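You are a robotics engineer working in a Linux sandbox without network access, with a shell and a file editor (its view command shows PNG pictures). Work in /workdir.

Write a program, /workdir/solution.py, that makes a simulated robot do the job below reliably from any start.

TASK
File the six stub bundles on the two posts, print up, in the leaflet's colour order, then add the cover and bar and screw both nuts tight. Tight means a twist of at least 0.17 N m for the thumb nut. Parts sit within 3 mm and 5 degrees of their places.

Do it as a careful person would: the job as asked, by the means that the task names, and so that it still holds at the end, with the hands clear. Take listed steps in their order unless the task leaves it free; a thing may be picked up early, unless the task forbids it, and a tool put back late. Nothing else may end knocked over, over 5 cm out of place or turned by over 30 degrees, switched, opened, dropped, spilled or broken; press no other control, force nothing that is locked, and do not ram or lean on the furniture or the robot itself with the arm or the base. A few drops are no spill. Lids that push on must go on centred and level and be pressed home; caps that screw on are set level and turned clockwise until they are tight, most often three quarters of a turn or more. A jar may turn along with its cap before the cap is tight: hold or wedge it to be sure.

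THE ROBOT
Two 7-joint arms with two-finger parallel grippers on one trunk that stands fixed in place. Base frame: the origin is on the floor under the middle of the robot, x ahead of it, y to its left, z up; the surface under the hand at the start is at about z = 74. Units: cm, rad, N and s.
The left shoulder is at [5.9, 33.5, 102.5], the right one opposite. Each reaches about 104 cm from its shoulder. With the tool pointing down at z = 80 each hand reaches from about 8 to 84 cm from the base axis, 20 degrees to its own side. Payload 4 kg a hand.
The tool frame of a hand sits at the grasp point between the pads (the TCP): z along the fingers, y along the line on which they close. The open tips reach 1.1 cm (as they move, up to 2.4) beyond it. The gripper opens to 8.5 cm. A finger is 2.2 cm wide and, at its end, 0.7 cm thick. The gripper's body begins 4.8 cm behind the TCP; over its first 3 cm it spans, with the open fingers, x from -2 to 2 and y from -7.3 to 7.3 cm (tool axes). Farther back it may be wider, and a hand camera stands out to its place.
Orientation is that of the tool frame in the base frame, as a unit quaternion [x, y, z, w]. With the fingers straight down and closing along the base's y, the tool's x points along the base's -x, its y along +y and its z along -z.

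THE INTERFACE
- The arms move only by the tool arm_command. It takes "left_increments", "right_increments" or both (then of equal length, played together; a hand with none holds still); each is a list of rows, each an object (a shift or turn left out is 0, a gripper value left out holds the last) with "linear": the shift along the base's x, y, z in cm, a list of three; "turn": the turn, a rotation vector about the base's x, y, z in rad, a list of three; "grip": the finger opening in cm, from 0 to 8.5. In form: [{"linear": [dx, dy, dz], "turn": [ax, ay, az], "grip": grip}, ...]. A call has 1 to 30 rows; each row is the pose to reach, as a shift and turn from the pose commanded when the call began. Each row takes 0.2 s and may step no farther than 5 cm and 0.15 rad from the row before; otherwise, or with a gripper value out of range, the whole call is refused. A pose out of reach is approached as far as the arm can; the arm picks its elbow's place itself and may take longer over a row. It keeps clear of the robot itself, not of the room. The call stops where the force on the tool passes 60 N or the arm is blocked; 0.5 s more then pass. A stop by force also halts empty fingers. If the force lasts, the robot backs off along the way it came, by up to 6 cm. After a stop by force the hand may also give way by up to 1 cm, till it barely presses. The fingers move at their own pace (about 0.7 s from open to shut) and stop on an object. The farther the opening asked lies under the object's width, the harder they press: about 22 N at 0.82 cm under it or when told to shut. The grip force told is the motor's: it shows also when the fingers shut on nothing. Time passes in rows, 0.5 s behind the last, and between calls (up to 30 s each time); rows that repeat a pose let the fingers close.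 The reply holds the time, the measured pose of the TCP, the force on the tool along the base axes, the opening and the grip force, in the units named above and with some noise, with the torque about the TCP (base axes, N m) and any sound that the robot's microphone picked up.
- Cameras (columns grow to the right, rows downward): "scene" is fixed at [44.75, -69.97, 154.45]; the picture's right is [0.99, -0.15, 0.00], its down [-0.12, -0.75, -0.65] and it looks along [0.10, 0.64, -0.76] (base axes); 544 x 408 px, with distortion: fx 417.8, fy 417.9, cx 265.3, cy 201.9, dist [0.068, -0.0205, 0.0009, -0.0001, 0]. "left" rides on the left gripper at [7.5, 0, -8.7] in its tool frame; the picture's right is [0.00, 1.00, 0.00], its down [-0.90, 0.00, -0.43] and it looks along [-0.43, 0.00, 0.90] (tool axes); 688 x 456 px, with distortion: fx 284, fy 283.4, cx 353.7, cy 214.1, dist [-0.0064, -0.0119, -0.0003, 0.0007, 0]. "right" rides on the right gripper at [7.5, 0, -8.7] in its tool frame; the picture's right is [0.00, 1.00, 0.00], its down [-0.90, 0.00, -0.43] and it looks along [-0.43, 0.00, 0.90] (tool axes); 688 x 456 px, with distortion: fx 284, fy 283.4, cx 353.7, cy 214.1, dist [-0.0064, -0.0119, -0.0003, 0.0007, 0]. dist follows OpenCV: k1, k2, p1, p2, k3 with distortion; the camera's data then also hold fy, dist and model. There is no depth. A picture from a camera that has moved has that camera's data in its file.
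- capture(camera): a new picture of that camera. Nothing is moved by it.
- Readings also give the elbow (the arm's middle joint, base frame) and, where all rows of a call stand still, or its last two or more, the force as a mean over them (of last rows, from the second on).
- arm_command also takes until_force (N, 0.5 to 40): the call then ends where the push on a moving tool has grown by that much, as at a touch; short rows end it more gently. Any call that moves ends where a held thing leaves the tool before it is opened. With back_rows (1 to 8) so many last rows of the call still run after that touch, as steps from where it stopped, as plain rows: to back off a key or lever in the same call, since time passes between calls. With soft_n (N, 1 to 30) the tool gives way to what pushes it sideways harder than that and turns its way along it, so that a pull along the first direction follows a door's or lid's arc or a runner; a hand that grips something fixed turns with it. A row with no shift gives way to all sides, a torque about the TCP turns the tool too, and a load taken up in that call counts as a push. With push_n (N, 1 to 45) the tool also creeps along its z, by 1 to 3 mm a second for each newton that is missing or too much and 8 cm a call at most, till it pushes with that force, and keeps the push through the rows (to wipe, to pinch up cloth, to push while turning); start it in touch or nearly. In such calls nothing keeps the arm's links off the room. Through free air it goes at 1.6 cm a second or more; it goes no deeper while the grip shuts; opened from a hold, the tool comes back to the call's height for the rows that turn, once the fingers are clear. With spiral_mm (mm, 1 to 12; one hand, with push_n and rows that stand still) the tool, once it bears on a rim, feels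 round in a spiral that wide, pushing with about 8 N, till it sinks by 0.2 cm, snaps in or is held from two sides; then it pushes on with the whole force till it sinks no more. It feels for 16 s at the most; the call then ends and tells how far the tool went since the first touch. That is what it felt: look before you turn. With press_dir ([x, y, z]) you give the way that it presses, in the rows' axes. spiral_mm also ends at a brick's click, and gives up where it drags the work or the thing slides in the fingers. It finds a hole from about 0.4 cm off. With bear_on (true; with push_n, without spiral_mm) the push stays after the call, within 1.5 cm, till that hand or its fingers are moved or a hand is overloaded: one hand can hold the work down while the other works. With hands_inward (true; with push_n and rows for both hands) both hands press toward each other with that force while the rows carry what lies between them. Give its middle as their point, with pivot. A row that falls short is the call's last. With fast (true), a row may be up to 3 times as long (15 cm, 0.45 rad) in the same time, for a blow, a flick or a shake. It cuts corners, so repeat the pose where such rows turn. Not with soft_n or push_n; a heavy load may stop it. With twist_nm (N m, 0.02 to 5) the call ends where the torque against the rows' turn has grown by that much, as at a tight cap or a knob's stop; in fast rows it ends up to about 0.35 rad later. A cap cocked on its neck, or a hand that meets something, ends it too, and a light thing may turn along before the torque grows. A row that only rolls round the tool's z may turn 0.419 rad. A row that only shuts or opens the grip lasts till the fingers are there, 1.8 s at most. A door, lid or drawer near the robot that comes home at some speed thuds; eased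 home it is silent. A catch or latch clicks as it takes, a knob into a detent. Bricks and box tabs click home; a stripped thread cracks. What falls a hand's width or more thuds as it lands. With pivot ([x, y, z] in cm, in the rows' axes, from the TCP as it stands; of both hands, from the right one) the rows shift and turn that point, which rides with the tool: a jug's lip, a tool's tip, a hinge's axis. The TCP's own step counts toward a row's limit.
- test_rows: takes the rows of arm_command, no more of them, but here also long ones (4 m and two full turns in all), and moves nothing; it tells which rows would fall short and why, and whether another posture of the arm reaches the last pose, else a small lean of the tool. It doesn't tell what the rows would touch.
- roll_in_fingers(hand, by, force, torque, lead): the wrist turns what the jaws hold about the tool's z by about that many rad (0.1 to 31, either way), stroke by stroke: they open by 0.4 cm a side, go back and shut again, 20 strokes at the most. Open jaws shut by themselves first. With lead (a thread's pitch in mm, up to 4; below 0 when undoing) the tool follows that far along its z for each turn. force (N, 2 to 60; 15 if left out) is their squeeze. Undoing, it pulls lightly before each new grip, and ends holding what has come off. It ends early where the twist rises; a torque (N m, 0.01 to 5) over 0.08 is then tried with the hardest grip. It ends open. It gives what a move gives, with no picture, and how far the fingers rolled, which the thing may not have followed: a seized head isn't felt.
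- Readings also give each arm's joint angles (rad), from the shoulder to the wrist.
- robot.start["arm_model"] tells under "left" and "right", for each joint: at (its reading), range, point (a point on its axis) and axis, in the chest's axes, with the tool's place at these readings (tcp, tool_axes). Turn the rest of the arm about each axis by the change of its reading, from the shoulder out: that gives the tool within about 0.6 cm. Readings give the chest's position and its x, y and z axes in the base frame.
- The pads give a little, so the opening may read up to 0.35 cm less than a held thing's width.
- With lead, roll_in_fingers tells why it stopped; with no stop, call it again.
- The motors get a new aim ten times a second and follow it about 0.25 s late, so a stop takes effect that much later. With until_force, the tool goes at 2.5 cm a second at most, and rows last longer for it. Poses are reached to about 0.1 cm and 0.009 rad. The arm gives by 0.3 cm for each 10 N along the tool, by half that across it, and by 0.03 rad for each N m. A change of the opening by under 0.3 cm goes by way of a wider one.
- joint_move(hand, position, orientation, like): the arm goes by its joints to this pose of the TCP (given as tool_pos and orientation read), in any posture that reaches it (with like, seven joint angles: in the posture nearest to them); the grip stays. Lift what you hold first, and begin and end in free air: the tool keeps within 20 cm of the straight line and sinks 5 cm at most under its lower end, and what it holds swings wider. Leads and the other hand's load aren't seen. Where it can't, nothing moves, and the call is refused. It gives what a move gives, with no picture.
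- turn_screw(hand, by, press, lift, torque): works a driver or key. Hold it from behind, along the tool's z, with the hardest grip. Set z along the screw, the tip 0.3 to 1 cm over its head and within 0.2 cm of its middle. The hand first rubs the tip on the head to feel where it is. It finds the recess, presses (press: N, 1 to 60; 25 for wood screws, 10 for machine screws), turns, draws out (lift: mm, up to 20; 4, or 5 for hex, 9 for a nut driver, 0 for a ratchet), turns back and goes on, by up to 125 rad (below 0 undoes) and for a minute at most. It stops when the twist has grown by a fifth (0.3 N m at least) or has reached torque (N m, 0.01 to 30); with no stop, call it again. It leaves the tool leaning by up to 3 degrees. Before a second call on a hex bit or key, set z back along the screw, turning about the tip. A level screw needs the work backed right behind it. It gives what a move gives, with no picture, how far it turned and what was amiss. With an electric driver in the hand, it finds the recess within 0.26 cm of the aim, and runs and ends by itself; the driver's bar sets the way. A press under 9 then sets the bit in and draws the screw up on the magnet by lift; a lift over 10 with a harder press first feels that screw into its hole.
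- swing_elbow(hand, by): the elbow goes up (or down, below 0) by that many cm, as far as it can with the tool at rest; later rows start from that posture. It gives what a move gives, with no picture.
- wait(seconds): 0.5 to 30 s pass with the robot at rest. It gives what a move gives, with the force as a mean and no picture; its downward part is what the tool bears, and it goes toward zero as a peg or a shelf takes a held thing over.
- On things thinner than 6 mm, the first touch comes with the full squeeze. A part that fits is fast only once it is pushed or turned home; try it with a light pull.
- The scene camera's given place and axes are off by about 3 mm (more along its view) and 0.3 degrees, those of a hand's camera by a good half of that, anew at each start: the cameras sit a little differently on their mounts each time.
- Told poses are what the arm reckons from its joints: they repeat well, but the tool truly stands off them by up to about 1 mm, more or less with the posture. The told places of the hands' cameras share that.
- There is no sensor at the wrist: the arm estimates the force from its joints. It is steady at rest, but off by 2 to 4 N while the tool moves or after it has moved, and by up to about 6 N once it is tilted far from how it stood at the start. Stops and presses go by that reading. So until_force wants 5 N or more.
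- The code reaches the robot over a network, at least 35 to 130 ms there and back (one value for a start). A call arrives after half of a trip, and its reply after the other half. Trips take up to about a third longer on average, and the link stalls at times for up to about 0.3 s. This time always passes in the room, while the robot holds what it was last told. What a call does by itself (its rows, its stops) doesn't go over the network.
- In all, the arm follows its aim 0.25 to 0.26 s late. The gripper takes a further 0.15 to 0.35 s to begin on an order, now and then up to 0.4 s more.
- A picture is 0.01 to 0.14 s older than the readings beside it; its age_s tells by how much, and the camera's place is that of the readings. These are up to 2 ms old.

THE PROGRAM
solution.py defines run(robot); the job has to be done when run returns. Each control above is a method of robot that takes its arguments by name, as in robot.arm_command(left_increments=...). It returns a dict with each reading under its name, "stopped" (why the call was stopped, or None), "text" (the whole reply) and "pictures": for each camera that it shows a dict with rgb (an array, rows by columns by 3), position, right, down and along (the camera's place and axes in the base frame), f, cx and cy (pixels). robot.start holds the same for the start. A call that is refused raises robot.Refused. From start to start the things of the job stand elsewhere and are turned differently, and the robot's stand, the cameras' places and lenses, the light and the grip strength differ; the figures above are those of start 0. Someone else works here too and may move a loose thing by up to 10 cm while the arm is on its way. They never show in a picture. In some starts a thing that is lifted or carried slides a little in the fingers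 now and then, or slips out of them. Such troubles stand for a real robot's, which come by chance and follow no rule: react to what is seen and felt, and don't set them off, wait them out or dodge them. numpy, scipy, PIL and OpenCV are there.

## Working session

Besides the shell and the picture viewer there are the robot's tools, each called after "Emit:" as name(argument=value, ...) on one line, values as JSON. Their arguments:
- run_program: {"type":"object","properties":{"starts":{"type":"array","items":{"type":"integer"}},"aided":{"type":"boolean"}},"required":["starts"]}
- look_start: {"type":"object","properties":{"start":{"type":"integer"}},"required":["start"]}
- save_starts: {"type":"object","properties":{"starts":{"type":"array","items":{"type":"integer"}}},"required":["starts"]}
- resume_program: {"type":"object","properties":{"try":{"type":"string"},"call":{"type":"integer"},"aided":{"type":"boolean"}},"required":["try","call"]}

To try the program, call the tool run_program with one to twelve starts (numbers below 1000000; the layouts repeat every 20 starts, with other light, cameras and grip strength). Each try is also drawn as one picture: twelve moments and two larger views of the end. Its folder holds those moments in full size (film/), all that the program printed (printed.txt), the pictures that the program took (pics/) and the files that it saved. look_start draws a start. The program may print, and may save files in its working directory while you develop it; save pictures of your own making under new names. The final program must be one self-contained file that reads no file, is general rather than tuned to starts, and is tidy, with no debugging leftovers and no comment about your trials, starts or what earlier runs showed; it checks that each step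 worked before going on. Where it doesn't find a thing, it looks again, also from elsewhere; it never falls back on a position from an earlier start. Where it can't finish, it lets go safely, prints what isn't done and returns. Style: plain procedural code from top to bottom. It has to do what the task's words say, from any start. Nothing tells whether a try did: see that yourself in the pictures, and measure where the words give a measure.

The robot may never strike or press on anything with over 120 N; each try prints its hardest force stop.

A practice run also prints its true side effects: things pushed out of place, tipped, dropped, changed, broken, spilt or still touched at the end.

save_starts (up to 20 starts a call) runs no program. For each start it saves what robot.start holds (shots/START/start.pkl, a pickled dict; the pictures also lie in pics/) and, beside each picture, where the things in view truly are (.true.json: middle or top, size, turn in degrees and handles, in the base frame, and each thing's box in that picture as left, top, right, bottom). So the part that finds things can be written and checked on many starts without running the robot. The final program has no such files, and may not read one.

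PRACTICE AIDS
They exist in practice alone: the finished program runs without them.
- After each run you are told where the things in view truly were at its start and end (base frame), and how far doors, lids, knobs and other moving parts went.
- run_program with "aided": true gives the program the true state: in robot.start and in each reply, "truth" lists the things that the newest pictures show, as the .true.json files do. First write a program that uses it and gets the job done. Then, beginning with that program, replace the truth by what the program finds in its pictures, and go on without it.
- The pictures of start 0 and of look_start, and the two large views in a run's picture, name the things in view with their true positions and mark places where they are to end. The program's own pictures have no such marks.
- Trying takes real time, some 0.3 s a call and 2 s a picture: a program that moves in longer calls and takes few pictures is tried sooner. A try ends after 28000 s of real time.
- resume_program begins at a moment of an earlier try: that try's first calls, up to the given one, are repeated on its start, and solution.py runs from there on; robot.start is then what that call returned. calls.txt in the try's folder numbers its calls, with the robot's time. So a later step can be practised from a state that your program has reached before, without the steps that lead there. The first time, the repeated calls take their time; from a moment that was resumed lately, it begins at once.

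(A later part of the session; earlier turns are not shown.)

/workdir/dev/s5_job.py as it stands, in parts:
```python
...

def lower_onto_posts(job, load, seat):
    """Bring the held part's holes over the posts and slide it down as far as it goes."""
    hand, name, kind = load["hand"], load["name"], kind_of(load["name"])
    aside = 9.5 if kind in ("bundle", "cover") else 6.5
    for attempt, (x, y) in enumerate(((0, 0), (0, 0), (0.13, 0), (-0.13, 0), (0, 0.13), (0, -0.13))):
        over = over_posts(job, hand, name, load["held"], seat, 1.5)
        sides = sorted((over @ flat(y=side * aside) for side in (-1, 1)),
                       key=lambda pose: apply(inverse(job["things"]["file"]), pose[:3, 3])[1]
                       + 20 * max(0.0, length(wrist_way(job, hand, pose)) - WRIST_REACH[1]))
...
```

Emit:
run_program(starts=[16], aided=true)

```text
start 16: the program ran to its end; ended at 880 s after 344 calls; force stops 0; side effects: none; picture: runs/006_start16/film.png
truly, at the start (base frame, cm): two-post bill file middle [48.3, -14.7, 78.4], turned 55.0 degrees; blue stub bundle middle [51.1, -43.3, 74.4], turned 85.0 degrees; yellow stub bundle middle [61.3, 13.0, 74.4], turned -101.0 degrees; orange stub bundle middle [75.6, -33.5, 74.4], turned -67.0 degrees; green stub bundle middle [60.2, 37.4, 74.4], turned 179.0 degrees; pink stub bundle middle [42.3, 7.0, 74.4], turned -151.0 degrees; purple stub bundle middle [66.3, -8.5, 74.4], turned -117.0 degrees; red file cover middle [71.0, 19.9, 75.3], turned -93.0 degrees; clamp bar middle [78.1, 19.5, 75.4], turned -93.0 degrees; thumb nut middle [62.8, -24.2, 74.7], turned -136.0 degrees; thumb nut middle [58.2, -35.6, 74.7], turned -118.0 degrees; cover rest middle [73.8, 19.8,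 74.6], turned -93.0 degrees
truly, at the end (base frame, cm): two-post bill file middle [48.3, -14.7, 78.4], turned 55.0 degrees; blue stub bundle middle [48.3, -14.6, 75.8], turned 55.0 degrees; yellow stub bundle middle [48.2, -14.6, 76.7], turned 55.0 degrees; orange stub bundle middle [48.3, -14.6, 77.6], turned 55.0 degrees; green stub bundle middle [48.4, -14.7, 78.5], turned 56.0 degrees; pink stub bundle middle [48.4, -14.6, 79.4], turned 56.0 degrees; purple stub bundle middle [48.3, -14.7, 80.3], turned 56.0 degrees; red file cover middle [48.2, -14.6, 80.9], turned 55.0 degrees; clamp bar middle [47.0, -13.8, 81.3], turned -125.0 degrees; thumb nut middle [48.9, -10.9, 82.2], turned 55.0 degrees; thumb nut middle [45.0, -16.7, 82.2], turned 158.0 degrees
tight>centre_on r [48.94, -10.86, 84.81] w3.95 g0 F[-0.7, 1.3, 0.7] q7=-0.09 
    . 336 screw_tight>centre_on r [48.97, -10.97, 84.69] w3.95 g0 F[-1.1, 0.9, 2.0] q7=-0.08 
    . 337 screw_tight>centre_on r [48.94, -10.87, 84.68] w3.95 g0 F[-1.6, 0.7, 1.6] q7=-0.08 
    . 338 screw_tight>centre_on r [48.91, -10.94, 84.75] w3.95 g0 F[-1.4, 1.7, 1.2] q7=-0.08 
    . 339 <module>>screw_tight r [48.94, -10.85, 84.55] w3.72 g0 F[0.5, 2.9, 2.0] q7=-2.97 
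       {'stopped': None, 'time_s': 741.7, 'fingers rolled': 16.057, 'strokes': 6} [-0.39, 0.02, 0.06] time_s: 741.7
left_tool_pos: [35.98, 49.0, 102.5]
left_orientation: [0.938, -0.345, -0.001, 0.002]
left_force: [-0.7, 0.1, -0.4]
left_mean force: [-0.42, 0.16, -0.61]
left_torque: [-0.18, -0.2, 0.12]
left_width: 3.12
left_grip_force: 0.1
left_joint angles: [-0.281, 0.105, 0.241, 1.822, -0.028, 1.222, 1.234]
left_elbow: [10.19, 34.81, 144.3]
right_tool_pos: [48.94, -10.85, 84.55]
right_orientation:
    . 340 <module>>screw_tight r [48.99, -10.89, 84.36] w3.51 g0 F[-0.2, 1.1, 0.9] q7=-2.97 
       {'stopped': None, 'time_s': 812.7, 'fingers rolled': 15.708, 'strokes': 6} [-0.2, -0.07, -0.01] time_s: 812.7
left_tool_pos: [35.98, 49.01, 102.5]
left_orientation: [0.938, -0.345, -0.001, 0.002]
left_force: [1.5, 0.5, -2.1]
left_mean force: [1.03, 0.21, -1.59]
left_torque: [-0.06, 0.13, 0.06]
left_width: 3.12
left_grip_force: 0.2
left_joint angles: [-0.281, 0.105, 0.239, 1.822, -0.028, 1.222, 1.234]
left_elbow: [10.19, 34.81, 144.3]
right_tool_pos: [48.99, -10.89, 84.36]
right_orientation: 
    . 341 <module>>screw_tight r [48.95, -10.84, 84.35] w3.48 g0 F[-0.4, 1.2, 3.0] q7=-1.36 the twist at the wrist rose to the torque asked for
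       {'stopped': 'the twist at the wrist rose to the torque asked for', 'time_s': 876.1, 'fingers rolled': 7.47, 'strokes': 6} [-0.07, -0.03, 0.11] time_s: 876.1
left_tool_pos: [35.98, 49.01, 102.5]
left_orientation: [0.938, -0.345, -0.001, 0.002]
left_force: [0.0, -0.2, -1.9]
left_mean force: [-0.28, -0.1, -1.79]
left_torque: [-0.08, -0.18, -0.02]
left_width: 3.12
left_grip_force: 0.0
left_joint angles: [-0.281, 0.105, 0.239, 1.822, -0.028, 1.222, 1.234]
left_elbow: [10.19, 34.81, 144.3]
right_tool_pos: [48.95, -10.84, 84.35]
right_orientati
    . 342 rise r [48.95, -10.85, 86.73] w3.48 g0 F[1.0, 0.5, 2.1] q7=-1.37 
[343 877s] lies_at second nut True TRUE thumb  [48.9, -10.9] top82.9 y55.0 t0
    . 344 park>travel r [35.94, -49.04, 102.41] w3.48 g0 F[1.1, 0.7, 0.4] q7=-1.25 
[344 880s] END
```

```bash
cd /workdir; grep -v -E '^(left|right)_' runs/006_start16/printed.txt | grep -v '^    \. ' | cut -c1-220
```

```text
[3 5s] leaflet None
[6 16s] leaflet ('(86.00 -6.27 74.00 y-90.0 t60.7)', ['blue', 'yellow', 'orange', 'green', 'pink', 'purple'])
[19 36s] sighting file (48.22 -14.47 75.37 y55.6 t0.0) 2.1s
[19 36s] sighting blue (51.20 -43.14 74.68 y85.1 t0.0) 0.4s
[19 36s] sighting yellow (61.14 13.17 74.85 y-101.1 t0.1) 0.7s
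[19 36s] sighting orange (75.73 -33.25 74.69 y-67.3 t0.0) 0.9s
[19 36s] sighting green (60.02 37.52 74.82 y178.5 t0.0) 0.6s
[19 36s] sighting pink (42.15 7.29 74.88 y-150.6 t0.0) 0.3s
[19 36s] sighting purple (66.42 -8.23 74.66 y-117.3 t0.0) 0.9s
[19 36s] sighting cover (70.86 20.18 75.43 y-93.4 t0.1) 1.5s
[19 36s] sighting bar (77.92 19.73 75.69 y86.6 t0.0) 22.7s
[19 36s] sighting first nut (58.29 -35.49 75.36 y-0.9 t0.0) 0.8s
[19 36s] sighting second nut (62.86 -23.91 75.35 y4.4 t0.0) 0.9s
[22 72s] table 74.09
[32 85s] calibration right [-0.12 -0.05 -0.25  0.06 -0.02  0.03 -0.16 -0.03 -1.4 ]
[43 100s] calibration left [-0.21  0.24 -0.03  0.12 -0.04 -0.02  0.41 -0.94 -0.69]
[45 103s] sighting file (48.37 -14.58 75.45 y55.6 t0.0) 0.3s
[45 103s] =========== add_part blue
[45 103s] grasp blue right [ 51.2  -43.14  76.14] lean [ 0. -0.  0.] yaw 85 0.0s
[48 110s] fit_part blue (51.08 -43.23 74.96 y85.0 t0.0) b1.00 moved 0.15 TRUE blue s [51.1, -43.3] top74.9 y85.0 t0
[48 110s] grasp blue right [ 51.08 -43.23  76.14] lean [ 0. -0.  0.] yaw 85 0.0s
[53 117s] fit_load blue held [0.02 0.05 1.11] [-0.21 -0.18  0.15] (51.06 -43.23 74.95 y85.1 t0.2) TRUE blue s [51.0, -43.3] top74.9 y85.0 t0
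[56 120s] fit_load blue held [-0.    0.05  1.12] [-0.09 -0.18  0.13] (56.24 -19.84 85.54 y55.8 t0.1) TRUE blue s [56.2, -19.9] top85.5 y56.0 t0
[56 120s] fit_file (48.28 -14.64 75.49 y55.4 t0.0) b0.97 moved 0.11 TRUE two-po [48.3, -14.7] top82.8 y55.0 t0
[68 135s] lies_at blue True TRUE blue s [48.3, -14.7] top76.3 y55.0 t0
[68 135s] =========== add_part yellow
[68 135s] grasp yellow right [61.14 13.17 76.14] lean [ 0. -0.  0.] yaw -101 0.0s
[71 142s] fit_part yellow (61.29 13.14 74.95 y-101.1 t0.0) b1.00 moved 0.15 TRUE yellow [61.3, 13.0] top74.9 y-101.0 t0
[71 142s] grasp yellow right [61.29 13.14 76.14] lean [ 0. -0.  0.] yaw -101 0.0s
[76 149s] fit_load yellow held [-0.02  0.05  1.1 ] [-0.02 -0.02  0.16] (61.25 13.13 74.97 y-101.0 t0.0) TRUE yellow [61.2, 13.0] top74.9 y-101.0 t0
[80 157s] fit_load yellow held [-0.03  0.05  1.1 ] [-0.05 -0.    0.14] (56.04 -19.98 85.62 y55.4 t0.1) TRUE yellow [56.1, -20.1] top85.6 y55.0 t0
[80 157s] fit_file (48.24 -14.60 75.46 y55.2 t0.1) b0.95 moved 0.06 TRUE two-po [48.3, -14.7] top82.8 y55.0 t0
[91 171s] lies_at yellow True TRUE yellow [48.3, -14.7] top77.2 y55.0 t0
[91 171s] =========== add_part orange
[91 171s] grasp orange right [ 75.73 -33.25  76.14] lean [ 0. -0.  0.] yaw 113 0.0s
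[93 174s] fit_part orange (75.64 -33.42 74.99 y-67.4 t0.1) b1.00 moved 0.19 TRUE orange [75.6, -33.5] top74.9 y-67.0 t0
[93 174s] grasp orange right [ 75.64 -33.42  76.14] lean [ 0. -0.  0.] yaw 113 0.0s
[98 180s] fit_load orange held [0.04 0.04 1.1 ] [ -0.47  -0.1  179.76] (75.64 -33.45 74.95 y-67.4 t0.2) TRUE orange [75.6, -33.5] top74.9 y-67.0 t0
[101 186s] fit_load orange held [0.04 0.04 1.09] [ -0.44  -0.04 179.79] (55.92 -20.01 85.63 y54.9 t0.3) TRUE orange [55.9, -20.1] top85.6 y55.0 t0
[101 186s] fit_file (48.27 -14.65 75.52 y55.4 t0.0) b0.95 moved 0.08 TRUE two-po [48.3, -14.7] top82.8 y55.0 t0
[110 197s] lies_at orange True TRUE orange [48.3, -14.7] top78.1 y55.0 t0
[110 197s] =========== add_part green
[110 197s] grasp green left [60.02 37.52 76.14] lean [ 0. -0.  0.] yaw 178 0.0s
[113 204s] fit_part green (60.29 37.51 74.99 y178.6 t0.0) b1.00 moved 0.26 TRUE green  [60.2, 37.4] top74.9 y179.0 t0
[113 204s] grasp green left [60.29 37.51 76.14] lean [ 0. -0.  0.] yaw 179 0.0s
[118 212s] fit_load green held [-0.15  0.05  1.05] [-0.05  0.09 -0.11] (60.32 37.61 75.02 y178.7 t0.1) TRUE green  [60.2, 37.5] top74.9 y179.0 t0
[121 217s] fit_load green held [-0.15  0.04  1.03] [-0.15  0.12 -0.11] (40.65 -9.33 85.66 y55.1 t0.2) TRUE green  [40.5, -9.4] top85.6 y55.0 t0
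[121 217s] fit_file (48.45 -14.64 75.41 y55.7 t0.1) b0.93 moved 0.21 TRUE two-po [48.3, -14.7] top82.8 y55.0 t0
[129 227s] lies_at green True TRUE green  [48.4, -14.7] top79.0 y56.0 t0
[129 227s] =========== add_part pink
[129 227s] grasp pink left [42.15  7.29 76.14] lean [ 0. -0.  0.] yaw -151 0.0s
[131 232s] fit_part pink (42.41 7.14 75.00 y-150.5 t0.1) b1.00 moved 0.30 TRUE pink s [42.3, 7.0] top74.9 y-151.0 t0
[131 232s] grasp pink left [42.41  7.14 76.14] lean [ 0. -0.  0.] yaw -150 0.0s
[136 238s] fit_load pink held [-0.34  0.05  1.07] [-0.54 -0.01 -0.08] (42.31 7.27 75.01 y-150.5 t0.2) TRUE pink s [42.2, 7.1] top74.9 y-151.0 t0
[139 245s] fit_load pink held [-0.37  0.05  1.07] [-0.48  0.09 -0.13] (40.80 -9.33 85.61 y55.6 t0.1) TRUE pink s [40.7, -9.4] top85.5 y55.0 t0
[139 245s] fit_file (48.52 -14.63 75.48 y56.0 t0.0) b0.81 moved 0.10 TRUE two-po [48.3, -14.7] top82.8 y55.0 t0
[145 252s] fit_load pink held [-0.36  0.05  1.06] [-0.5   0.09 -0.1 ] (56.47 -19.97 85.82 y56.0 t3.4) TRUE pink s [56.4, -20.1] top85.9 y56.0 t4
[145 252s] fit_file (48.45 -14.65 75.48 y55.8 t0.1) b0.91 moved 0.08 TRUE two-po [48.3, -14.7] top82.8 y55.0 t0
[153 260s] fit_load pink held [-0.37  0.05  1.06] [-0.4   0.17 -0.12] (40.81 -9.27 85.71 y55.6 t0.1) TRUE pink s [40.7, -9.4] top85.6 y55.0 t0
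[153 260s] fit_file (48.53 -14.60 75.49 y56.1 t0.0) b0.84 moved 0.10 TRUE two-po [48.3, -14.7] top82.8 y55.0 t0
[162 269s] fit_load pink held [-0.37  0.06  1.06] [-0.4  0.2 -0.1] (56.52 -19.91 85.82 y56.1 t3.3) TRUE pink s [56.4, -20.0] top86.0 y56.0 t3
[162 269s] fit_file (48.46 -14.68 75.48 y55.8 t0.0) b0.92 moved 0.11 TRUE two-po [48.3, -14.7] top82.8 y55.0 t0
[172 281s] fit_load pink held [-0.37  0.05  1.06] [-0.32  0.15 -0.13] (40.82 -9.37 85.57 y55.8 t0.2) TRUE pink s [40.7, -9.5] top85.5 y56.0 t0
[172 281s] fit_file (48.50 -14.63 75.51 y56.0 t0.0) b0.80 moved 0.07 TRUE two-po [48.3, -14.7] top82.8 y55.0 t0
[184 294s] lies_at pink True TRUE pink s [48.4, -14.7] top79.9 y56.0 t0
[184 294s] =========== add_part purple
[184 294s] grasp purple right [66.42 -8.23 76.14] lean [ 0. -0.  0.] yaw -117 0.0s
[187 302s] fit_part purple (66.31 -8.42 74.94 y-117.4 t0.1) b1.00 moved 0.22 TRUE purple [66.3, -8.5] top74.9 y-117.0 t0
[187 302s] grasp purple right [66.31 -8.42 76.14] lean [ 0. -0.  0.] yaw -117 0.0s
[192 309s] fit_load purple held [-0.1   0.06  1.19] [ 0.15 -0.21  0.04] (66.23 -8.37 74.94 y-117.4 t0.1) TRUE purple [66.2, -8.4] top74.9 y-117.0 t0
[196 317s] fit_load purple held [-0.12  0.06  1.18] [ 0.13 -0.13 -0.01] (56.41 -19.90 85.52 y56.0 t0.4) TRUE purple [56.4, -20.0] top85.6 y56.0 t0
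[196 317s] fit_file (48.30 -14.66 75.44 y55.9 t0.0) b0.89 moved 0.21 TRUE two-po [48.3, -14.7] top82.8 y55.0 t0
[203 325s] lies_at purple True TRUE purple [48.4, -14.7] top80.8 y56.0 t0
[203 325s] =========== add_part cover
[203 325s] grasp cover left [70.86 20.18 77.11] lean [ 0. -0.  0.] yaw 87 0.0s
[206 331s] fit_part cover (71.18 19.99 75.60 y-93.3 t0.0) b0.99 moved 0.37 TRUE red fi [71.0, 19.9] top75.5 y-93.0 t0
[206 331s] grasp cover left [71.18 19.99 77.11] lean [ 0. -0.  0.] yaw 87 0.0s
[210 336s] fit_load cover held [-0.07  0.05  1.46] [ -0.25  -0.03 179.86] (71.36 19.99 75.61 y-93.3 t0.1) TRUE red fi [71.2, 19.9] top75.5 y-93.0 t0
[213 342s] fit_load cover held [-0.08  0.05  1.47] [ -0.26  -0.07 179.95] (40.58 -9.10 85.30 y55.7 t0.3) TRUE red fi [40.5, -9.2] top85.2 y56.0 t0
[213 342s] fit_file (48.47 -14.70 75.45 y55.8 t0.0) b0.87 moved 0.17 TRUE two-po [48.3, -14.7] top82.8 y55.0 t0
[219 348s] fit_load cover held [-0.08  0.04  1.46] [ -0.17  -0.14 179.86] (56.49 -19.80 85.28 y56.0 t3.2) TRUE red fi [56.4, -19.9] top85.4 y56.0 t3
[219 348s] fit_file (48.38 -14.61 75.44 y55.9 t0.0) b0.84 moved 0.13 TRUE two-po [48.3, -14.7] top82.8 y55.0 t0
[225 355s] fit_load cover held [-0.09  0.05  1.47] [ -0.26  -0.15 179.93] (40.65 -9.08 85.25 y56.2 t0.2) TRUE red fi [40.5, -9.2] top85.2 y56.0 t0
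[225 355s] fit_file (48.49 -14.67 75.48 y55.8 t0.0) b0.81 moved 0.13 TRUE two-po [48.3, -14.7] top82.8 y55.0 t0
[235 365s] fit_load cover held [-0.08  0.05  1.47] [ -0.2   -0.19 179.88] (56.47 -19.73 85.29 y55.7 t2.9) TRUE red fi [56.4, -19.9] top85.4 y56.0 t3
[235 365s] fit_file (48.40 -14.59 75.43 y55.8 t0.0) b0.90 moved 0.13 TRUE two-po [48.3, -14.7] top82.8 y55.0 t0
[245 378s] lies_at cover True TRUE red fi [48.3, -14.6] top81.1 y56.0 t0
[245 378s] =========== add_part bar
[245 378s] grasp bar left [77.85 19.74 77.58] lean [-0.1 -1.7  0. ] yaw 87 0.0s
[247 383s] fit_part bar (78.23 19.59 75.82 y86.7 t0.0) b1.00 moved 0.34 TRUE clamp  [78.1, 19.5] top75.7 y-93.0 t0
[247 383s] grasp bar left [78.16 19.59 77.58] lean [-0.1 -1.7  0. ] yaw 87 0.0s
[251 388s] fit_load bar held [0.05 0.06 1.87] [-1.64 -0.13 -0.14] (78.41 19.57 75.81 y86.6 t0.1) TRUE clamp  [78.3, 19.5] top75.7 y-93.0 t0
[254 392s] fit_load bar held [0.06 0.06 1.86] [-1.63 -0.2  -0.06] (52.65 -17.46 85.15 y55.6 t0.2) TRUE clamp  [52.5, -17.5] top85.0 y-124.0 t0
[254 392s] fit_file (48.41 -14.56 75.56 y55.6 t0.1) b0.89 moved 0.13 TRUE two-po [48.3, -14.7] top82.8 y55.0 t0
[265 403s] lies_at bar True TRUE clamp  [47.1, -13.8] top81.9 y-125.0 t0
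[265 403s] =========== add_part first nut
[265 403s] grasp first nut right [ 58.29 -35.49  76.63] lean [ 0. -0.  0.] yaw 179 0.2s
[268 412s] fit_part first nut (58.25 -35.55 75.47 y-0.9 t0.0) b1.00 moved 0.07 TRUE thumb  [58.2, -35.6] top75.4 y-118.0 t0
[268 412s] grasp first nut right [ 58.25 -35.55  76.63] lean [ 0. -0.  0.] yaw 179 0.2s
[273 420s] fit_load first nut held [0.03 0.04 1.11] [ -0.03   0.16 179.9 ] (58.29 -35.53 75.44 y-0.9 t0.2) TRUE thumb  [58.3, -35.6] top75.4 y-112.0 t1
[276 424s] fit_load first nut held [0.03 0.05 1.1 ] [ -0.05   0.19 179.9 ] (47.96 -22.37 85.86 y25.8 t0.4) TRUE thumb  [48.0, -22.4] top85.9 y-85.0 t1
[276 424s] fit_file (48.37 -14.65 75.53 y55.7 t0.0) b0.90 moved 0.10 TRUE two-po [48.3, -14.7] top82.8 y55.0 t0
       {'stopped': None, 'time_s': 499.6, 'fingers rolled': 16.406, 'strokes': 6} [-0.07, -0.21, -0.07] time_s: 499.6
       {'stopped': None, 'time_s': 571.3, 'fingers rolled': 15.708, 'strokes': 6} [0.07, 0.14, 0.09] time_s: 571.3
       {'stopped': 'the twist at the wrist rose to the torque asked for', 'time_s': 631.4, 'fingers rolled': 6.51, 'strokes': 7} [-0.14, 0.11, 0.11] time_s: 631.4
[294 632s] lies_at first nut True TRUE thumb  [45.0, -16.7] top82.9 y156.0 t0
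[294 632s] =========== add_part second nut
[294 632s] grasp second nut right [ 62.86 -23.91  76.63] lean [ 0. -0.  0.] yaw -176 0.1s
[296 635s] fit_part second nut (62.79 -24.10 75.50 y4.4 t0.0) b1.00 moved 0.20 TRUE thumb  [62.8, -24.2] top75.4 y-136.0 t0
[296 635s] grasp second nut right [ 62.79 -24.1   76.63] lean [ 0. -0.  0.] yaw -176 0.1s
[301 642s] fit_load second nut held [0.1  0.05 1.17] [  -0.     -0.15 -179.84] (62.88 -24.06 75.48 y4.4 t0.1) TRUE thumb  [62.9, -24.1] top75.4 y-137.0 t0
[304 645s] fit_load second nut held [0.1  0.04 1.17] [  -0.05   -0.15 -179.84] (51.79 -16.63 85.82 y25.6 t0.3) TRUE thumb  [51.8, -16.7] top85.8 y-115.0 t0
[304 645s] fit_file (48.25 -14.56 75.40 y55.4 t0.0) b0.90 moved 0.20 TRUE two-po [48.3, -14.7] top82.8 y55.0 t0
[310 651s] fit_load second nut held [0.08 0.05 1.17] [  -0.07   -0.18 -179.84] (46.05 -4.79 85.82 y25.1 t0.2) TRUE thumb  [46.1, -4.9] top85.8 y-116.0 t1
[310 651s] fit_file (48.28 -14.57 75.34 y55.2 t0.1) b0.89 moved 0.07 TRUE two-po [48.3, -14.7] top82.8 y55.0 t0
[318 658s] fit_load second nut held [0.07 0.05 1.17] [   0.1    -0.23 -179.84] (51.68 -16.62 85.85 y25.2 t0.1) TRUE thumb  [51.7, -16.7] top85.8 y-116.0 t1
[318 658s] fit_file (48.25 -14.59 75.33 y55.4 t0.0) b0.85 moved 0.04 TRUE two-po [48.3, -14.7] top82.8 y55.0 t0
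[327 666s] fit_load second nut held [0.07 0.05 1.16] [   0.26   -0.25 -179.84] (46.05 -4.85 85.93 y25.1 t0.3) TRUE thumb  [46.1, -4.9] top85.9 y-117.0 t1
[327 666s] fit_file (48.27 -14.58 75.33 y55.2 t0.1) b0.94 moved 0.02 TRUE two-po [48.3, -14.7] top82.8 y55.0 t0
       {'stopped': None, 'time_s': 741.7, 'fingers rolled': 16.057, 'strokes': 6} [-0.39, 0.02, 0.06] time_s: 741.7
       {'stopped': None, 'time_s': 812.7, 'fingers rolled': 15.708, 'strokes': 6} [-0.2, -0.07, -0.01] time_s: 812.7
       {'stopped': 'the twist at the wrist rose to the torque asked for', 'time_s': 876.1, 'fingers rolled': 7.47, 'strokes': 6} [-0.07, -0.03, 0.11] time_s: 876.1
[343 877s] lies_at second nut True TRUE thumb  [48.9, -10.9] top82.9 y55.0 t0
[344 880s] END
```

View /workdir/runs/006_start16/film.png

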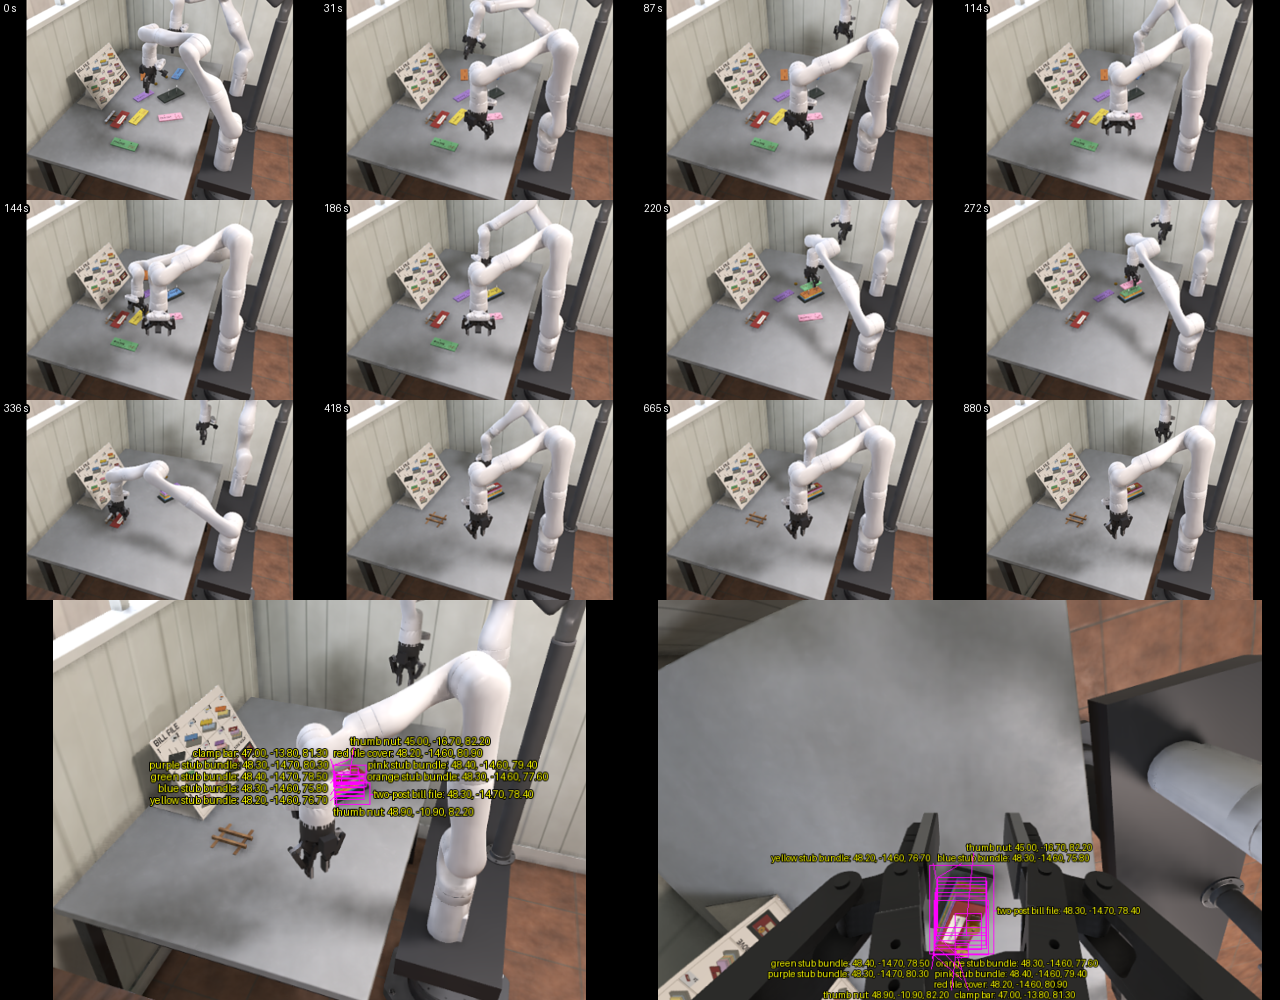

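```bash
cd /workdir; grep -v -E '^(left|right)_' runs/006_start16/printed.txt | awk '/add_part blue/{p=1} /add_part yellow/{p=0} /add_part pink/{p=1} /add_part purple/{p=0} p' | cut -c1-150 | sed 's/lower_onto_posts/L/; s/the force on the tool.*//' | grep -v fit_
```

```text
[45 103s] =========== add_part blue
[45 103s] grasp blue right [ 51.2  -43.14  76.14] lean [ 0. -0.  0.] yaw 85 0.0s
    . 46 park>travel l [36.04, 48.98, 102.48] w8.53 g0 F[1.2, 0.5, -1.0] q7=-1.29 
    . 47 approach>travel r [51.22, -43.12, 82.05] w7.12 g0 F[0.1, 0.1, 1.1] q7=-1.32 
[48 110s] grasp blue right [ 51.08 -43.23  76.14] lean [ 0. -0.  0.] yaw 85 0.0s
    . 49 pick_up>travel r [51.1, -43.26, 78.18] w7.12 g0 F[-0.6, 0.7, 1.4] q7=-1.30 
    . 50 pick_up r [51.03, -43.25, 75.62] w7.15 g0 F[0.0, -0.7, 2.1] q7=-1.29 stopped in row 11 (right hand): 
    . 51 pick_up r [51.11, -43.2, 76.05] w7.12 g0 F[0.0, 1.0, 0.8] q7=-1.29 
    . 52 pick_up>set_grip r [51.06, -43.23, 76.07] w5.59 g35 F[0.5, 1.3, 0.5] q7=-1.29 
    . 54 pick_up r [51.07, -43.23, 79.62] w5.59 g35 F[-0.5, 0.7, -0.1] q7=-1.30 
    . 55 L>travel r [56.28, -19.85, 86.65] w5.59 g36 F[-1.5, 0.3, 0.6] q7=-2.22 
    . 57 L r [48.27, -14.78, 85.89] w5.59 g35 F[-0.1, 1.3, -0.6] q7=-2.37 
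    . 58 L>centre_on r [48.4, -14.6, 85.14] w5.59 g35 F[-0.9, 1.7, 0.3] q7=-2.36 
    . 59 L>centre_on r [48.28, -14.73, 85.16] w5.59 g35 F[-0.2, 1.4, 0.2] q7=-2.35 
    . 60 L>centre_on r [48.37, -14.61, 85.22] w5.59 g35 F[0.0, 0.9, -0.1] q7=-2.37 
    . 61 L>centre_on r [48.28, -14.74, 85.08] w5.59 g35 F[-0.4, 1.5, -0.4] q7=-2.35 
    . 62 L>centre_on r [48.38, -14.57, 85.19] w5.59 g36 F[-0.2, 1.7, -0.8] q7=-2.37 
    . 63 L r [48.27, -14.7, 84.12] w5.59 g35 F[0.8, 2.9, -1.1] q7=-2.34 
    . 64 L r [48.26, -14.73, 83.46] w5.59 g35 F[1.0, 1.3, 0.3] q7=-2.33 stopped in row 4 (right hand): 
    . 65 L r [48.36, -14.61, 77.47] w5.59 g36 F[-0.7, -0.3, 7.7] q7=-2.30 
    . 66 let_go>set_grip r [48.33, -14.61, 77.47] w7.07 g0 F[-0.2, 0.6, 1.4] q7=-2.30 
    . 67 rise r [48.34, -14.72, 86.46] w7.07 g0 F[0.0, -0.1, -0.7] q7=-2.35 
[68 135s] lies_at blue True TRUE blue s [48.3, -14.7] top76.3 y55.0 t0
[129 227s] =========== add_part pink
[129 227s] grasp pink left [42.15  7.29 76.14] lean [ 0. -0.  0.] yaw -151 0.0s
    . 130 approach>travel l [42.16, 7.31, 82.14] w7.07 g0 F[-0.1, -0.2, -1.4] q7=-0.95 
[131 232s] grasp pink left [42.41  7.14 76.14] lean [ 0. -0.  0.] yaw -150 0.0s
    . 132 pick_up>travel l [42.46, 7.16, 77.99] w7.07 g0 F[2.1, 0.3, -0.3] q7=-0.93 
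    . 133 pick_up l [42.4, 7.08, 75.59] w7.12 g0 F[1.3, 0.9, 1.7] q7=-0.91 stopped in row 11 (left hand): 
    . 134 pick_up l [42.43, 7.2, 76.05] w7.07 g0 F[1.6, 1.5, -1.1] q7=-0.91 
    . 135 pick_up>set_grip l [42.41, 7.27, 76.08] w5.59 g29 F[1.7, 1.5, -0.4] q7=-0.92 
    . 137 pick_up l [42.35, 7.23, 79.61] w5.59 g29 F[0.5, 0.1, -1.9] q7=-0.94 
    . 138 L>travel l [40.51, -9.6, 86.66] w5.59 g30 F[1.0, 0.6, -1.5] q7=0.99 
    . 140 L l [48.31, -14.97, 85.81] w5.59 g28 F[0.8, 1.3, -1.5] q7=1.11 
    . 141 L>centre_on l [48.35, -14.96, 85.1] w5.59 g29 F[0.7, 1.8, -1.5] q7=1.10 
    . 142 L l [48.38, -14.96, 84.88] w5.59 g29 F[1.0, 0.8, -0.4] q7=1.10 stopped in row 6 (left hand): 
    . 143 L l [48.33, -14.9, 86.33] w5.59 g29 F[2.5, 1.9, -2.0] q7=1.10 
    . 144 L>travel l [56.12, -20.21, 86.88] w5.59 g29 F[0.4, 1.6, -1.7] q7=1.28 
    . 146 L l [48.36, -14.92, 85.89] w5.59 g29 F[1.0, 1.3, -0.7] q7=1.11 
    . 147 L>centre_on l [48.25, -15.02, 84.99] w5.59 g29 F[2.4, 1.1, -1.4] q7=1.11 
    . 148 L>centre_on l [48.2, -14.94, 85.06] w5.59 g29 F[1.6, 1.1, -1.4] q7=1.10 
    . 149 L>centre_on l [48.28, -14.97, 85.14] w5.59 g29 F[1.8, 0.4, -1.4] q7=1.10 
    . 150 L l [48.29, -14.99, 84.89] w5.59 g29 F[1.6, 0.9, -0.4] q7=1.10 stopped in row 7 (left hand): 
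    . 151 L l [48.27, -15.01, 86.28] w5.59 g29 F[1.7, 0.3, -1.8] q7=1.11 
    . 152 L>travel l [40.51, -9.55, 86.76] w5.59 g29 F[1.3, 1.7, -2.4] q7=0.99 
    . 154 L l [48.36, -14.91, 85.81] w5.59 g28 F[0.1, 1.0, 0.1] q7=1.11 
    . 155 L>centre_on l [48.47, -14.71, 85.15] w5.59 g29 F[0.0, 1.2, -1.4] q7=1.10 
    . 156 L>centre_on l [48.4, -14.88, 85.02] w5.59 g28 F[1.9, -0.5, -1.5] q7=1.10 
    . 157 L>centre_on l [48.44, -14.84, 85.17] w5.59 g29 F[0.3, 2.0, -1.8] q7=1.10 
    . 158 L>centre_on l [48.41, -14.85, 85.14] w5.59 g28 F[1.5, 1.1, -2.6] q7=1.10 
    . 159 L l [48.39, -14.84, 84.89] w5.59 g29 F[2.1, 0.9, -0.7] q7=1.10 stopped in row 7 (left hand): 
    . 160 L l [48.43, -14.78, 86.33] w5.59 g29 F[0.9, 0.8, -2.2] q7=1.11 
    . 161 L>travel l [56.16, -20.13, 86.83] w5.59 g29 F[0.0, 0.8, -0.9] q7=1.28 
    . 163 L l [48.28, -15.22, 85.83] w5.59 g30 F[1.3, -0.1, -1.6] q7=1.11 
    . 164 L>centre_on l [48.17, -15.07, 85.13] w5.59 g30 F[1.3, 0.1, -1.0] q7=1.11 
    . 165 L>centre_on l [48.2, -15.09, 85.13] w5.59 g29 F[-0.3, 0.8, -1.7] q7=1.11 
    . 166 L>centre_on l [48.21, -15.18, 85.04] w5.59 g30 F[0.9, -0.3, -2.5] q7=1.11 
    . 167 L>centre_on l [48.26, -15.09, 85.11] w5.59 g29 F[1.2, -0.1, -0.9] q7=1.11 
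    . 168 L>centre_on l [48.11, -15.14, 85.05] w5.59 g29 F[0.7, 1.2, -0.6] q7=1.11 
    . 169 L l [48.17, -15.07, 84.81] w5.59 g29 F[1.0, 1.8, 0.0] q7=1.11 stopped in row 6 (left hand): 
    . 170 L l [48.14, -15.14, 86.41] w5.59 g29 F[2.1, 1.4, -2.9] q7=1.10 
    . 171 L>travel l [40.5, -9.65, 86.62] w5.59 g29 F[1.7, 0.3, -1.3] q7=1.00 
    . 173 L l [48.21, -14.89, 85.89] w5.59 g29 F[1.3, 1.7, -1.1] q7=1.12 
    . 174 L>centre_on l [48.28, -14.85, 85.12] w5.59 g29 F[3.8, 2.0, -1.7] q7=1.10 
    . 175 L>centre_on l [48.14, -15.01, 85.22] w5.59 g29 F[2.4, 1.4, -1.5] q7=1.11 
    . 176 L>centre_on l [48.18, -14.82, 85.02] w5.59 g29 F[0.4, 0.0, -1.4] q7=1.11 
    . 177 L>centre_on l [48.25, -14.94, 85.2] w5.59 g29 F[0.6, 0.4, -3.1] q7=1.10 
    . 178 L>centre_on l [48.17, -14.83, 84.99] w5.59 g29 F[0.6, 0.3, -2.1] q7=1.11 
    . 179 L l [48.21, -14.92, 84.22] w5.59 g29 F[-0.7, 0.4, -2.0] q7=1.10 
    . 180 L l [48.21, -14.93, 83.49] w5.59 g29 F[1.3, -0.1, -0.5] q7=1.10 stopped in row 3 (left hand): 
    . 181 L l [48.21, -14.9, 81.05] w5.59 g29 F[-1.0, 2.1, 4.0] q7=1.09 
    . 182 let_go>set_grip l [48.21, -14.89, 81.05] w7.12 g0 F[0.1, 0.6, -0.6] q7=1.09 
    . 183 rise l [48.18, -14.89, 86.41] w7.12 g0 F[1.7, 1.8, -2.4] q7=1.11 
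[184 294s] lies_at pink True TRUE pink s [48.4, -14.7] top79.9 y56.0 t0
```

```bash
cd /workdir; grep -v -E '^(left|right)_' runs/006_start16/printed.txt | awk '/add_part cover/{p=1} p' | cut -c1-150 | sed 's/lower_onto_posts/L/; s/the force on the tool.*//' | grep -v -E 'fit_|centre_on|travel'; ls runs/006_start16 | head -100 | tr '\n' ' '; ls -la --time-style=full-iso runs/006_start16/view_* | awk '{print $7,$9}' | sed 's/runs.*view_//' | cut -c1-8,19-30 | tr '\n' ' '
```

```text
[203 325s] =========== add_part cover
[203 325s] grasp cover left [70.86 20.18 77.11] lean [ 0. -0.  0.] yaw 87 0.0s
[206 331s] grasp cover left [71.18 19.99 77.11] lean [ 0. -0.  0.] yaw 87 0.0s
    . 208 pick_up l [71.19, 19.96, 77.04] w7.33 g0 F[0.7, 0.7, -1.7] q7=1.33 
    . 209 pick_up>set_grip l [71.19, 19.96, 77.07] w5.80 g30 F[0.5, 0.1, -1.2] q7=1.33 
    . 211 pick_up l [71.19, 19.97, 80.56] w5.80 g31 F[1.5, 0.3, -0.9] q7=1.33 
    . 214 L l [48.5, -14.67, 85.58] w5.80 g30 F[1.5, 1.8, -1.0] q7=-1.62 
    . 216 L l [48.5, -14.6, 84.67] w5.80 g31 F[0.4, 1.2, -0.1] q7=-1.62 stopped in row 7 (left hand): 
    . 217 L l [48.38, -14.6, 86.19] w5.80 g30 F[1.9, 1.1, -0.7] q7=-1.63 
    . 220 L l [48.36, -14.52, 85.72] w5.80 g31 F[1.6, 1.0, 0.8] q7=-1.62 
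    . 222 L l [48.36, -14.5, 84.7] w5.80 g31 F[0.6, 0.4, 1.0] q7=-1.62 stopped in row 6 (left hand): 
    . 223 L l [48.45, -14.52, 86.11] w5.80 g31 F[2.2, 0.6, 0.1] q7=-1.62 
    . 226 L l [48.6, -14.51, 85.63] w5.80 g30 F[1.1, 1.2, -0.7] q7=-1.63 
    . 232 L l [48.59, -14.44, 84.69] w5.80 g30 F[1.0, 0.6, 1.3] q7=-1.62 stopped in row 6 (left hand): 
    . 233 L l [48.47, -14.48, 86.2] w5.80 g31 F[0.0, 0.0, -1.3] q7=-1.64 
    . 236 L l [48.45, -14.62, 85.56] w5.80 g30 F[2.4, 0.2, -1.6] q7=-1.64 
    . 239 L l [48.26, -14.56, 83.92] w5.80 g30 F[1.2, -1.3, -1.7] q7=-1.63 
    . 240 L l [48.26, -14.6, 83.27] w5.80 g31 F[1.8, -0.1, 0.9] q7=-1.63 stopped in row 4 (left hand): 
    . 241 L l [48.25, -14.6, 83.22] w5.80 g30 F[-0.4, -1.2, -1.2] q7=-1.63 stopped in row 2 (left hand): 
    . 242 L l [48.27, -14.59, 82.67] w5.80 g30 F[-1.0, -0.6, 4.5] q7=-1.63 
    . 243 let_go>set_grip l [48.27, -14.59, 82.68] w7.28 g0 F[0.3, 0.6, -0.8] q7=-1.63 
    . 244 rise l [48.34, -14.41, 86.35] w7.28 g0 F[1.2, 2.4, -1.2] q7=-1.64 
[245 378s] lies_at cover True TRUE red fi [48.3, -14.6] top81.1 y56.0 t0
[245 378s] =========== add_part bar
[245 378s] grasp bar left [77.85 19.74 77.58] lean [-0.1 -1.7  0. ] yaw 87 0.0s
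[247 383s] grasp bar left [78.16 19.59 77.58] lean [-0.1 -1.7  0. ] yaw 87 0.0s
    . 249 pick_up l [78.18, 19.65, 77.54] w3.07 g0 F[-0.1, 0.0, 0.5] q7=1.42 
    . 250 pick_up>set_grip l [78.2, 19.65, 77.67] w1.61 g33 F[1.6, 0.8, -0.4] q7=1.42 
    . 252 pick_up l [78.1, 19.59, 81.08] w1.61 g33 F[0.0, -0.7, -1.0] q7=1.43 
    . 255 L l [47.15, -13.63, 86.35] w1.61 g32 F[0.8, -0.5, -0.4] q7=1.19 
    . 261 L l [47.1, -13.63, 84.65] w1.61 g33 F[0.5, 1.1, -0.3] q7=1.18 
    . 262 L l [47.1, -13.62, 83.9] w1.61 g33 F[0.3, 2.3, 0.0] q7=1.18 stopped in row 3 (left hand): 
    . 263 let_go>set_grip l [47.19, -13.58, 83.87] w3.12 g0 F[1.9, -0.3, -0.2] q7=1.18 
    . 264 rise l [47.15, -13.57, 86.76] w3.12 g0 F[1.5, 0.9, 1.0] q7=1.19 
[265 403s] lies_at bar True TRUE clamp  [47.1, -13.8] top81.9 y-125.0 t0
[265 403s] =========== add_part first nut
[265 403s] grasp first nut right [ 58.29 -35.49  76.63] lean [ 0. -0.  0.] yaw 179 0.2s
[268 412s] grasp first nut right [ 58.25 -35.55  76.63] lean [ 0. -0.  0.] yaw 179 0.2s
    . 270 pick_up r [58.25, -35.56, 76.28] w4.00 g0 F[0.1, 2.3, 2.2] q7=0.08 stopped in row 13 (right hand): 
    . 271 pick_up r [58.27, -35.54, 76.62] w4.00 g0 F[0.9, 2.7, 2.1] q7=0.08 
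    . 272 pick_up>set_grip r [58.26, -35.54, 76.57] w2.31 g35 F[0.8, 1.8, 2.0] q7=0.08 
    . 274 pick_up r [58.24, -35.55, 80.13] w2.31 g35 F[0.2, 0.8, 1.3] q7=0.08 
    . 277 L r [44.95, -16.62, 86.46] w2.31 g35 F[0.7, 3.7, -0.9] q7=0.01 
    . 283 L r [44.98, -16.63, 84.71] w2.31 g35 F[-1.3, -1.0, 1.9] q7=0.00 
    . 284 L r [44.95, -16.68, 84.57] w2.31 g35 F[0.5, -0.3, 2.2] q7=0.00 stopped in row 4 (right hand): 
    . 285 let_go>set_grip r [45.0, -16.55, 84.54] w4.00 g0 F[0.0, 0.3, 0.9] q7=0.00 
    . 290 <module>>screw_tight r [45.04, -16.66, 84.43] w3.51 g0 F[-1.2, 0.6, 0.7] q7=-3.06 
       {'stopped': None, 'time_s': 499.6, 'fingers rolled': 16.406, 'strokes': 6} [-0.07, -0.21, -0.07] time_s: 499.6
    . 291 <module>>screw_tight r [44.96, -16.63, 84.19] w3.48 g0 F[0.9, -0.5, 0.1] q7=-3.06 
       {'stopped': None, 'time_s': 571.3, 'fingers rolled': 15.708, 'strokes': 6} [0.07, 0.14, 0.09] time_s: 571.3
    . 292 <module>>screw_tight r [44.99, -16.68, 84.07] w3.51 g0 F[0.1, 0.5, 0.7] q7=-1.04 the twist at the wrist rose to the torque asked for
       {'stopped': 'the twist at the wrist rose to the torque asked for', 'time_s': 631.4, 'fingers rolled': 6.51, 'strokes': 7} [-0.14, 0.11, 0.11] t
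    . 293 rise r [44.99, -16.74, 86.81] w3.51 g0 F[-1.1, 2.3, 1.6] q7=-1.06 
[294 632s] lies_at first nut True TRUE thumb  [45.0, -16.7] top82.9 y156.0 t0
[294 632s] =========== add_part second nut
[294 632s] grasp second nut right [ 62.86 -23.91  76.63] lean [ 0. -0.  0.] yaw -176 0.1s
[296 635s] grasp second nut right [ 62.79 -24.1   76.63] lean [ 0. -0.  0.] yaw -176 0.1s
    . 298 pick_up r [62.85, -24.1, 76.3] w3.93 g0 F[-2.1, 0.0, 2.6] q7=-0.05 stopped in row 12 (right hand): 
    . 299 pick_up r [62.82, -24.09, 76.64] w3.93 g0 F[-1.3, 0.0, 1.8] q7=-0.05 
    . 300 pick_up>set_grip r [62.78, -24.1, 76.65] w2.47 g30 F[-0.2, -0.1, 2.6] q7=-0.05 
    . 302 pick_up r [62.77, -24.05, 80.13] w2.47 g30 F[-1.1, -0.4, 1.4] q7=-0.05 
    . 305 L r [48.87, -10.81, 86.37] w2.47 g30 F[-1.3, 0.5, 0.0] q7=-0.07 
    . 307 L r [48.8, -10.77, 85.42] w2.47 g30 F[-0.9, 1.0, 4.2] q7=-0.07 stopped in row 6 (right hand): 
    . 308 L r [48.86, -10.76, 86.88] w2.47 g30 F[-1.6, 0.1, 1.8] q7=-0.07 
    . 311 L r [48.79, -10.76, 86.38] w2.47 g30 F[-1.0, 3.3, -0.2] q7=-0.07 
    . 315 L r [48.88, -10.73, 85.42] w2.47 g30 F[-1.3, 2.0, 1.9] q7=-0.08 stopped in row 5 (right hand): 
    . 316 L r [48.91, -10.81, 86.82] w2.47 g30 F[-0.3, 2.0, 0.3] q7=-0.07 
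    . 319 L r [48.97, -10.67, 86.29] w2.47 g30 F[1.5, -0.1, 1.5] q7=-0.07 
    . 324 L r [48.92, -10.7, 85.39] w2.47 g30 F[-0.3, 0.8, 1.4] q7=-0.07 stopped in row 5 (right hand): 
    . 325 L r [48.98, -10.66, 86.78] w2.47 g30 F[-0.8, 0.6, -1.3] q7=-0.07 
    . 328 L r [48.75, -10.83, 86.26] w2.47 g30 F[-1.3, 1.2, 1.1] q7=-0.07 
    . 331 L r [48.84, -10.91, 84.6] w2.47 g30 F[0.6, 0.2, 0.2] q7=-0.08 stopped in row 7 (right hand): 
    . 332 L r [48.84, -10.91, 84.6] w2.47 g29 F[0.3, 0.2, 0.9] q7=-0.08 stopped in row 4 (right hand): 
    . 333 let_go>set_grip r [48.84, -10.91, 84.6] w3.95 g0 F[0.3, 0.1, 0.4] q7=-0.08 
    . 339 <module>>screw_tight r [48.94, -10.85, 84.55] w3.72 g0 F[0.5, 2.9, 2.0] q7=-2.97 
       {'stopped': None, 'time_s': 741.7, 'fingers rolled': 16.057, 'strokes': 6} [-0.39, 0.02, 0.06] time_s: 741.7
    . 340 <module>>screw_tight r [48.99, -10.89, 84.36] w3.51 g0 F[-0.2, 1.1, 0.9] q7=-2.97 
       {'stopped': None, 'time_s': 812.7, 'fingers rolled': 15.708, 'strokes': 6} [-0.2, -0.07, -0.01] time_s: 812.7
    . 341 <module>>screw_tight r [48.95, -10.84, 84.35] w3.48 g0 F[-0.4, 1.2, 3.0] q7=-1.36 the twist at the wrist rose to the torque asked for
       {'stopped': 'the twist at the wrist rose to the torque asked for', 'time_s': 876.1, 'fingers rolled': 7.47, 'strokes': 6} [-0.07, -0.03, 0.11] 
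    . 342 rise r [48.95, -10.85, 86.73] w3.48 g0 F[1.0, 0.5, 2.1] q7=-1.37 
[343 877s] lies_at second nut True TRUE thumb  [48.9, -10.9] top82.9 y55.0 t0
[344 880s] END
calls.txt film film.png job_045.pkl job_068.pkl job_091.pkl job_110.pkl job_129.pkl job_184.pkl job_203.pkl job_245.pkl job_265.pkl job_294.pkl o001_c048_part_blue.jpg o002_c053_load_blue.jpg o003_c056_load_blue.jpg o004_c056_file.jpg o005_c068_lies_blue.jpg o006_c071_part_yellow.jpg o007_c076_load_yellow.jpg o008_c080_load_yellow.jpg o009_c080_file.jpg o010_c091_lies_yellow.jpg o011_c093_part_orange.jpg o012_c098_load_orange.jpg o013_c101_load_orange.jpg o014_c101_file.jpg o015_c110_lies_orange.jpg o016_c113_part_green.jpg o017_c118_load_green.jpg o018_c121_load_green.jpg o019_c121_file.jpg o020_c129_lies_green.jpg o021_c131_part_pink.jpg o022_c136_load_pink.jpg o023_c139_load_pink.jpg o024_c139_file.jpg o025_c145_load_pink.jpg o026_c145_file.jpg o027_c153_load_pink.jpg o028_c153_file.jpg o029_c162_load_pink.jpg o030_c162_file.jpg o031_c172_load_pink.jpg o032_c172_file.jpg o033_c184_lies_pink.jpg o034_c187_part_purple.jpg o035_c192_load_purple.jpg o036_c196_load_purple.jpg o037_c196_file.jpg o038_c203_lies_purple.jpg o039_c206_part_cover.jpg o040_c210_load_cover.jpg o041_c213_load_cover.jpg o042_c213_file.jpg o043_c219_load_cover.jpg o044_c219_file.jpg o045_c225_load_cover.jpg o046_c225_file.jpg o047_c235_load_cover.jpg o048_c235_file.jpg o049_c245_lies_cover.jpg o050_c247_part_bar.jpg o051_c251_load_bar.jpg o052_c254_load_bar.jpg o053_c254_file.jpg o054_c265_lies_bar.jpg o055_c268_part_first_nut.jpg o056_c273_load_first_nut.jpg o057_c276_load_first_nut.jpg o058_c276_file.jpg o059_c294_lies_first_nut.jpg o060_c296_part_second_nut.jpg o061_c301_load_second_nut.jpg o062_c304_load_second_nut.jpg o063_c304_file.jpg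 o064_c310_load_second_nut.jpg o065_c310_file.jpg o066_c318_load_second_nut.jpg o067_c318_file.jpg o068_c327_load_second_nut.jpg o069_c327_file.jpg o070_c343_lies_second_nut.jpg pics printed.txt solution.py view_003.pkl view_006.pkl view_008.pkl view_010.pkl view_012.pkl view_015.pkl view_017.pkl view_019.pkl view_024.pkl view_026.pkl view_028.pkl view_030.pkl view_032.pkl view_035.pkl 13:53:20 003.pkl 13:53:33 006.pkl 13:53:41 008.pkl 13:53:46 010.pkl 13:53:50 012.pkl 13:53:57 015.pkl 13:54:00 017.pkl 13:54:04 019.pkl 13:55:06 024.pkl 13:55:09 026.pkl 13:55:13 028.pkl 13:55:17 030.pkl 13:55:20 032.pkl 13:55:28 035.pkl 13:55:30 037.pkl 13:55:35 039.pkl 13:55:40 041.pkl 13:55:43 043.pkl 13:55:48 045.pkl 13:55:56 048.pkl 13:56:05 053.pkl 13:56:12 056.pkl 13:56:32 068.pkl 13:56:39 071.pkl 13:56:47 076.pkl 13:57:00 080.pkl 13:57:22 091.pkl 13:57:27 093.pkl 13:57:34 098.pkl 13:57:46 101.pkl 13:58:07 110.pkl 13:58:17 113.pkl 13:58:27 118.pkl 13:58:36 121.pkl 13:59:01 129.pkl 13:59:10 131.pkl 13:59:20 136.pkl 13:59:34 139.pkl 13:59:49 145.pkl 14:00:08 153.pkl 14:00:27 162.pkl 14:00:51 172.pkl 14:01:22 184.pkl 14:01:33 187.pkl 14:01:44 192.pkl 14:02:01 196.pkl 14:02:21 203.pkl 14:02:30 206.pkl 14:02:38 210.pkl 14:02:53 213.pkl 14:03:09 219.pkl 14:03:26 225.pkl 14:03:49 235.pkl 14:04:25 245.pkl 14:04:32 247.pkl 14:04:39 251.pkl 14:04:49 254.pkl 14:05:20 265.pkl 14:05:30 268.pkl 14:05:39 273.pkl 14:05:46 276.pkl 14:15:51 294.pkl 14:15:55 296.pkl 14:16:03 301.pkl 14:16:09 304.pkl 14:16:19 310.pkl 14:16:31 318.pkl 14:16:49 327.pkl 14:25:04 343.pkl 
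```

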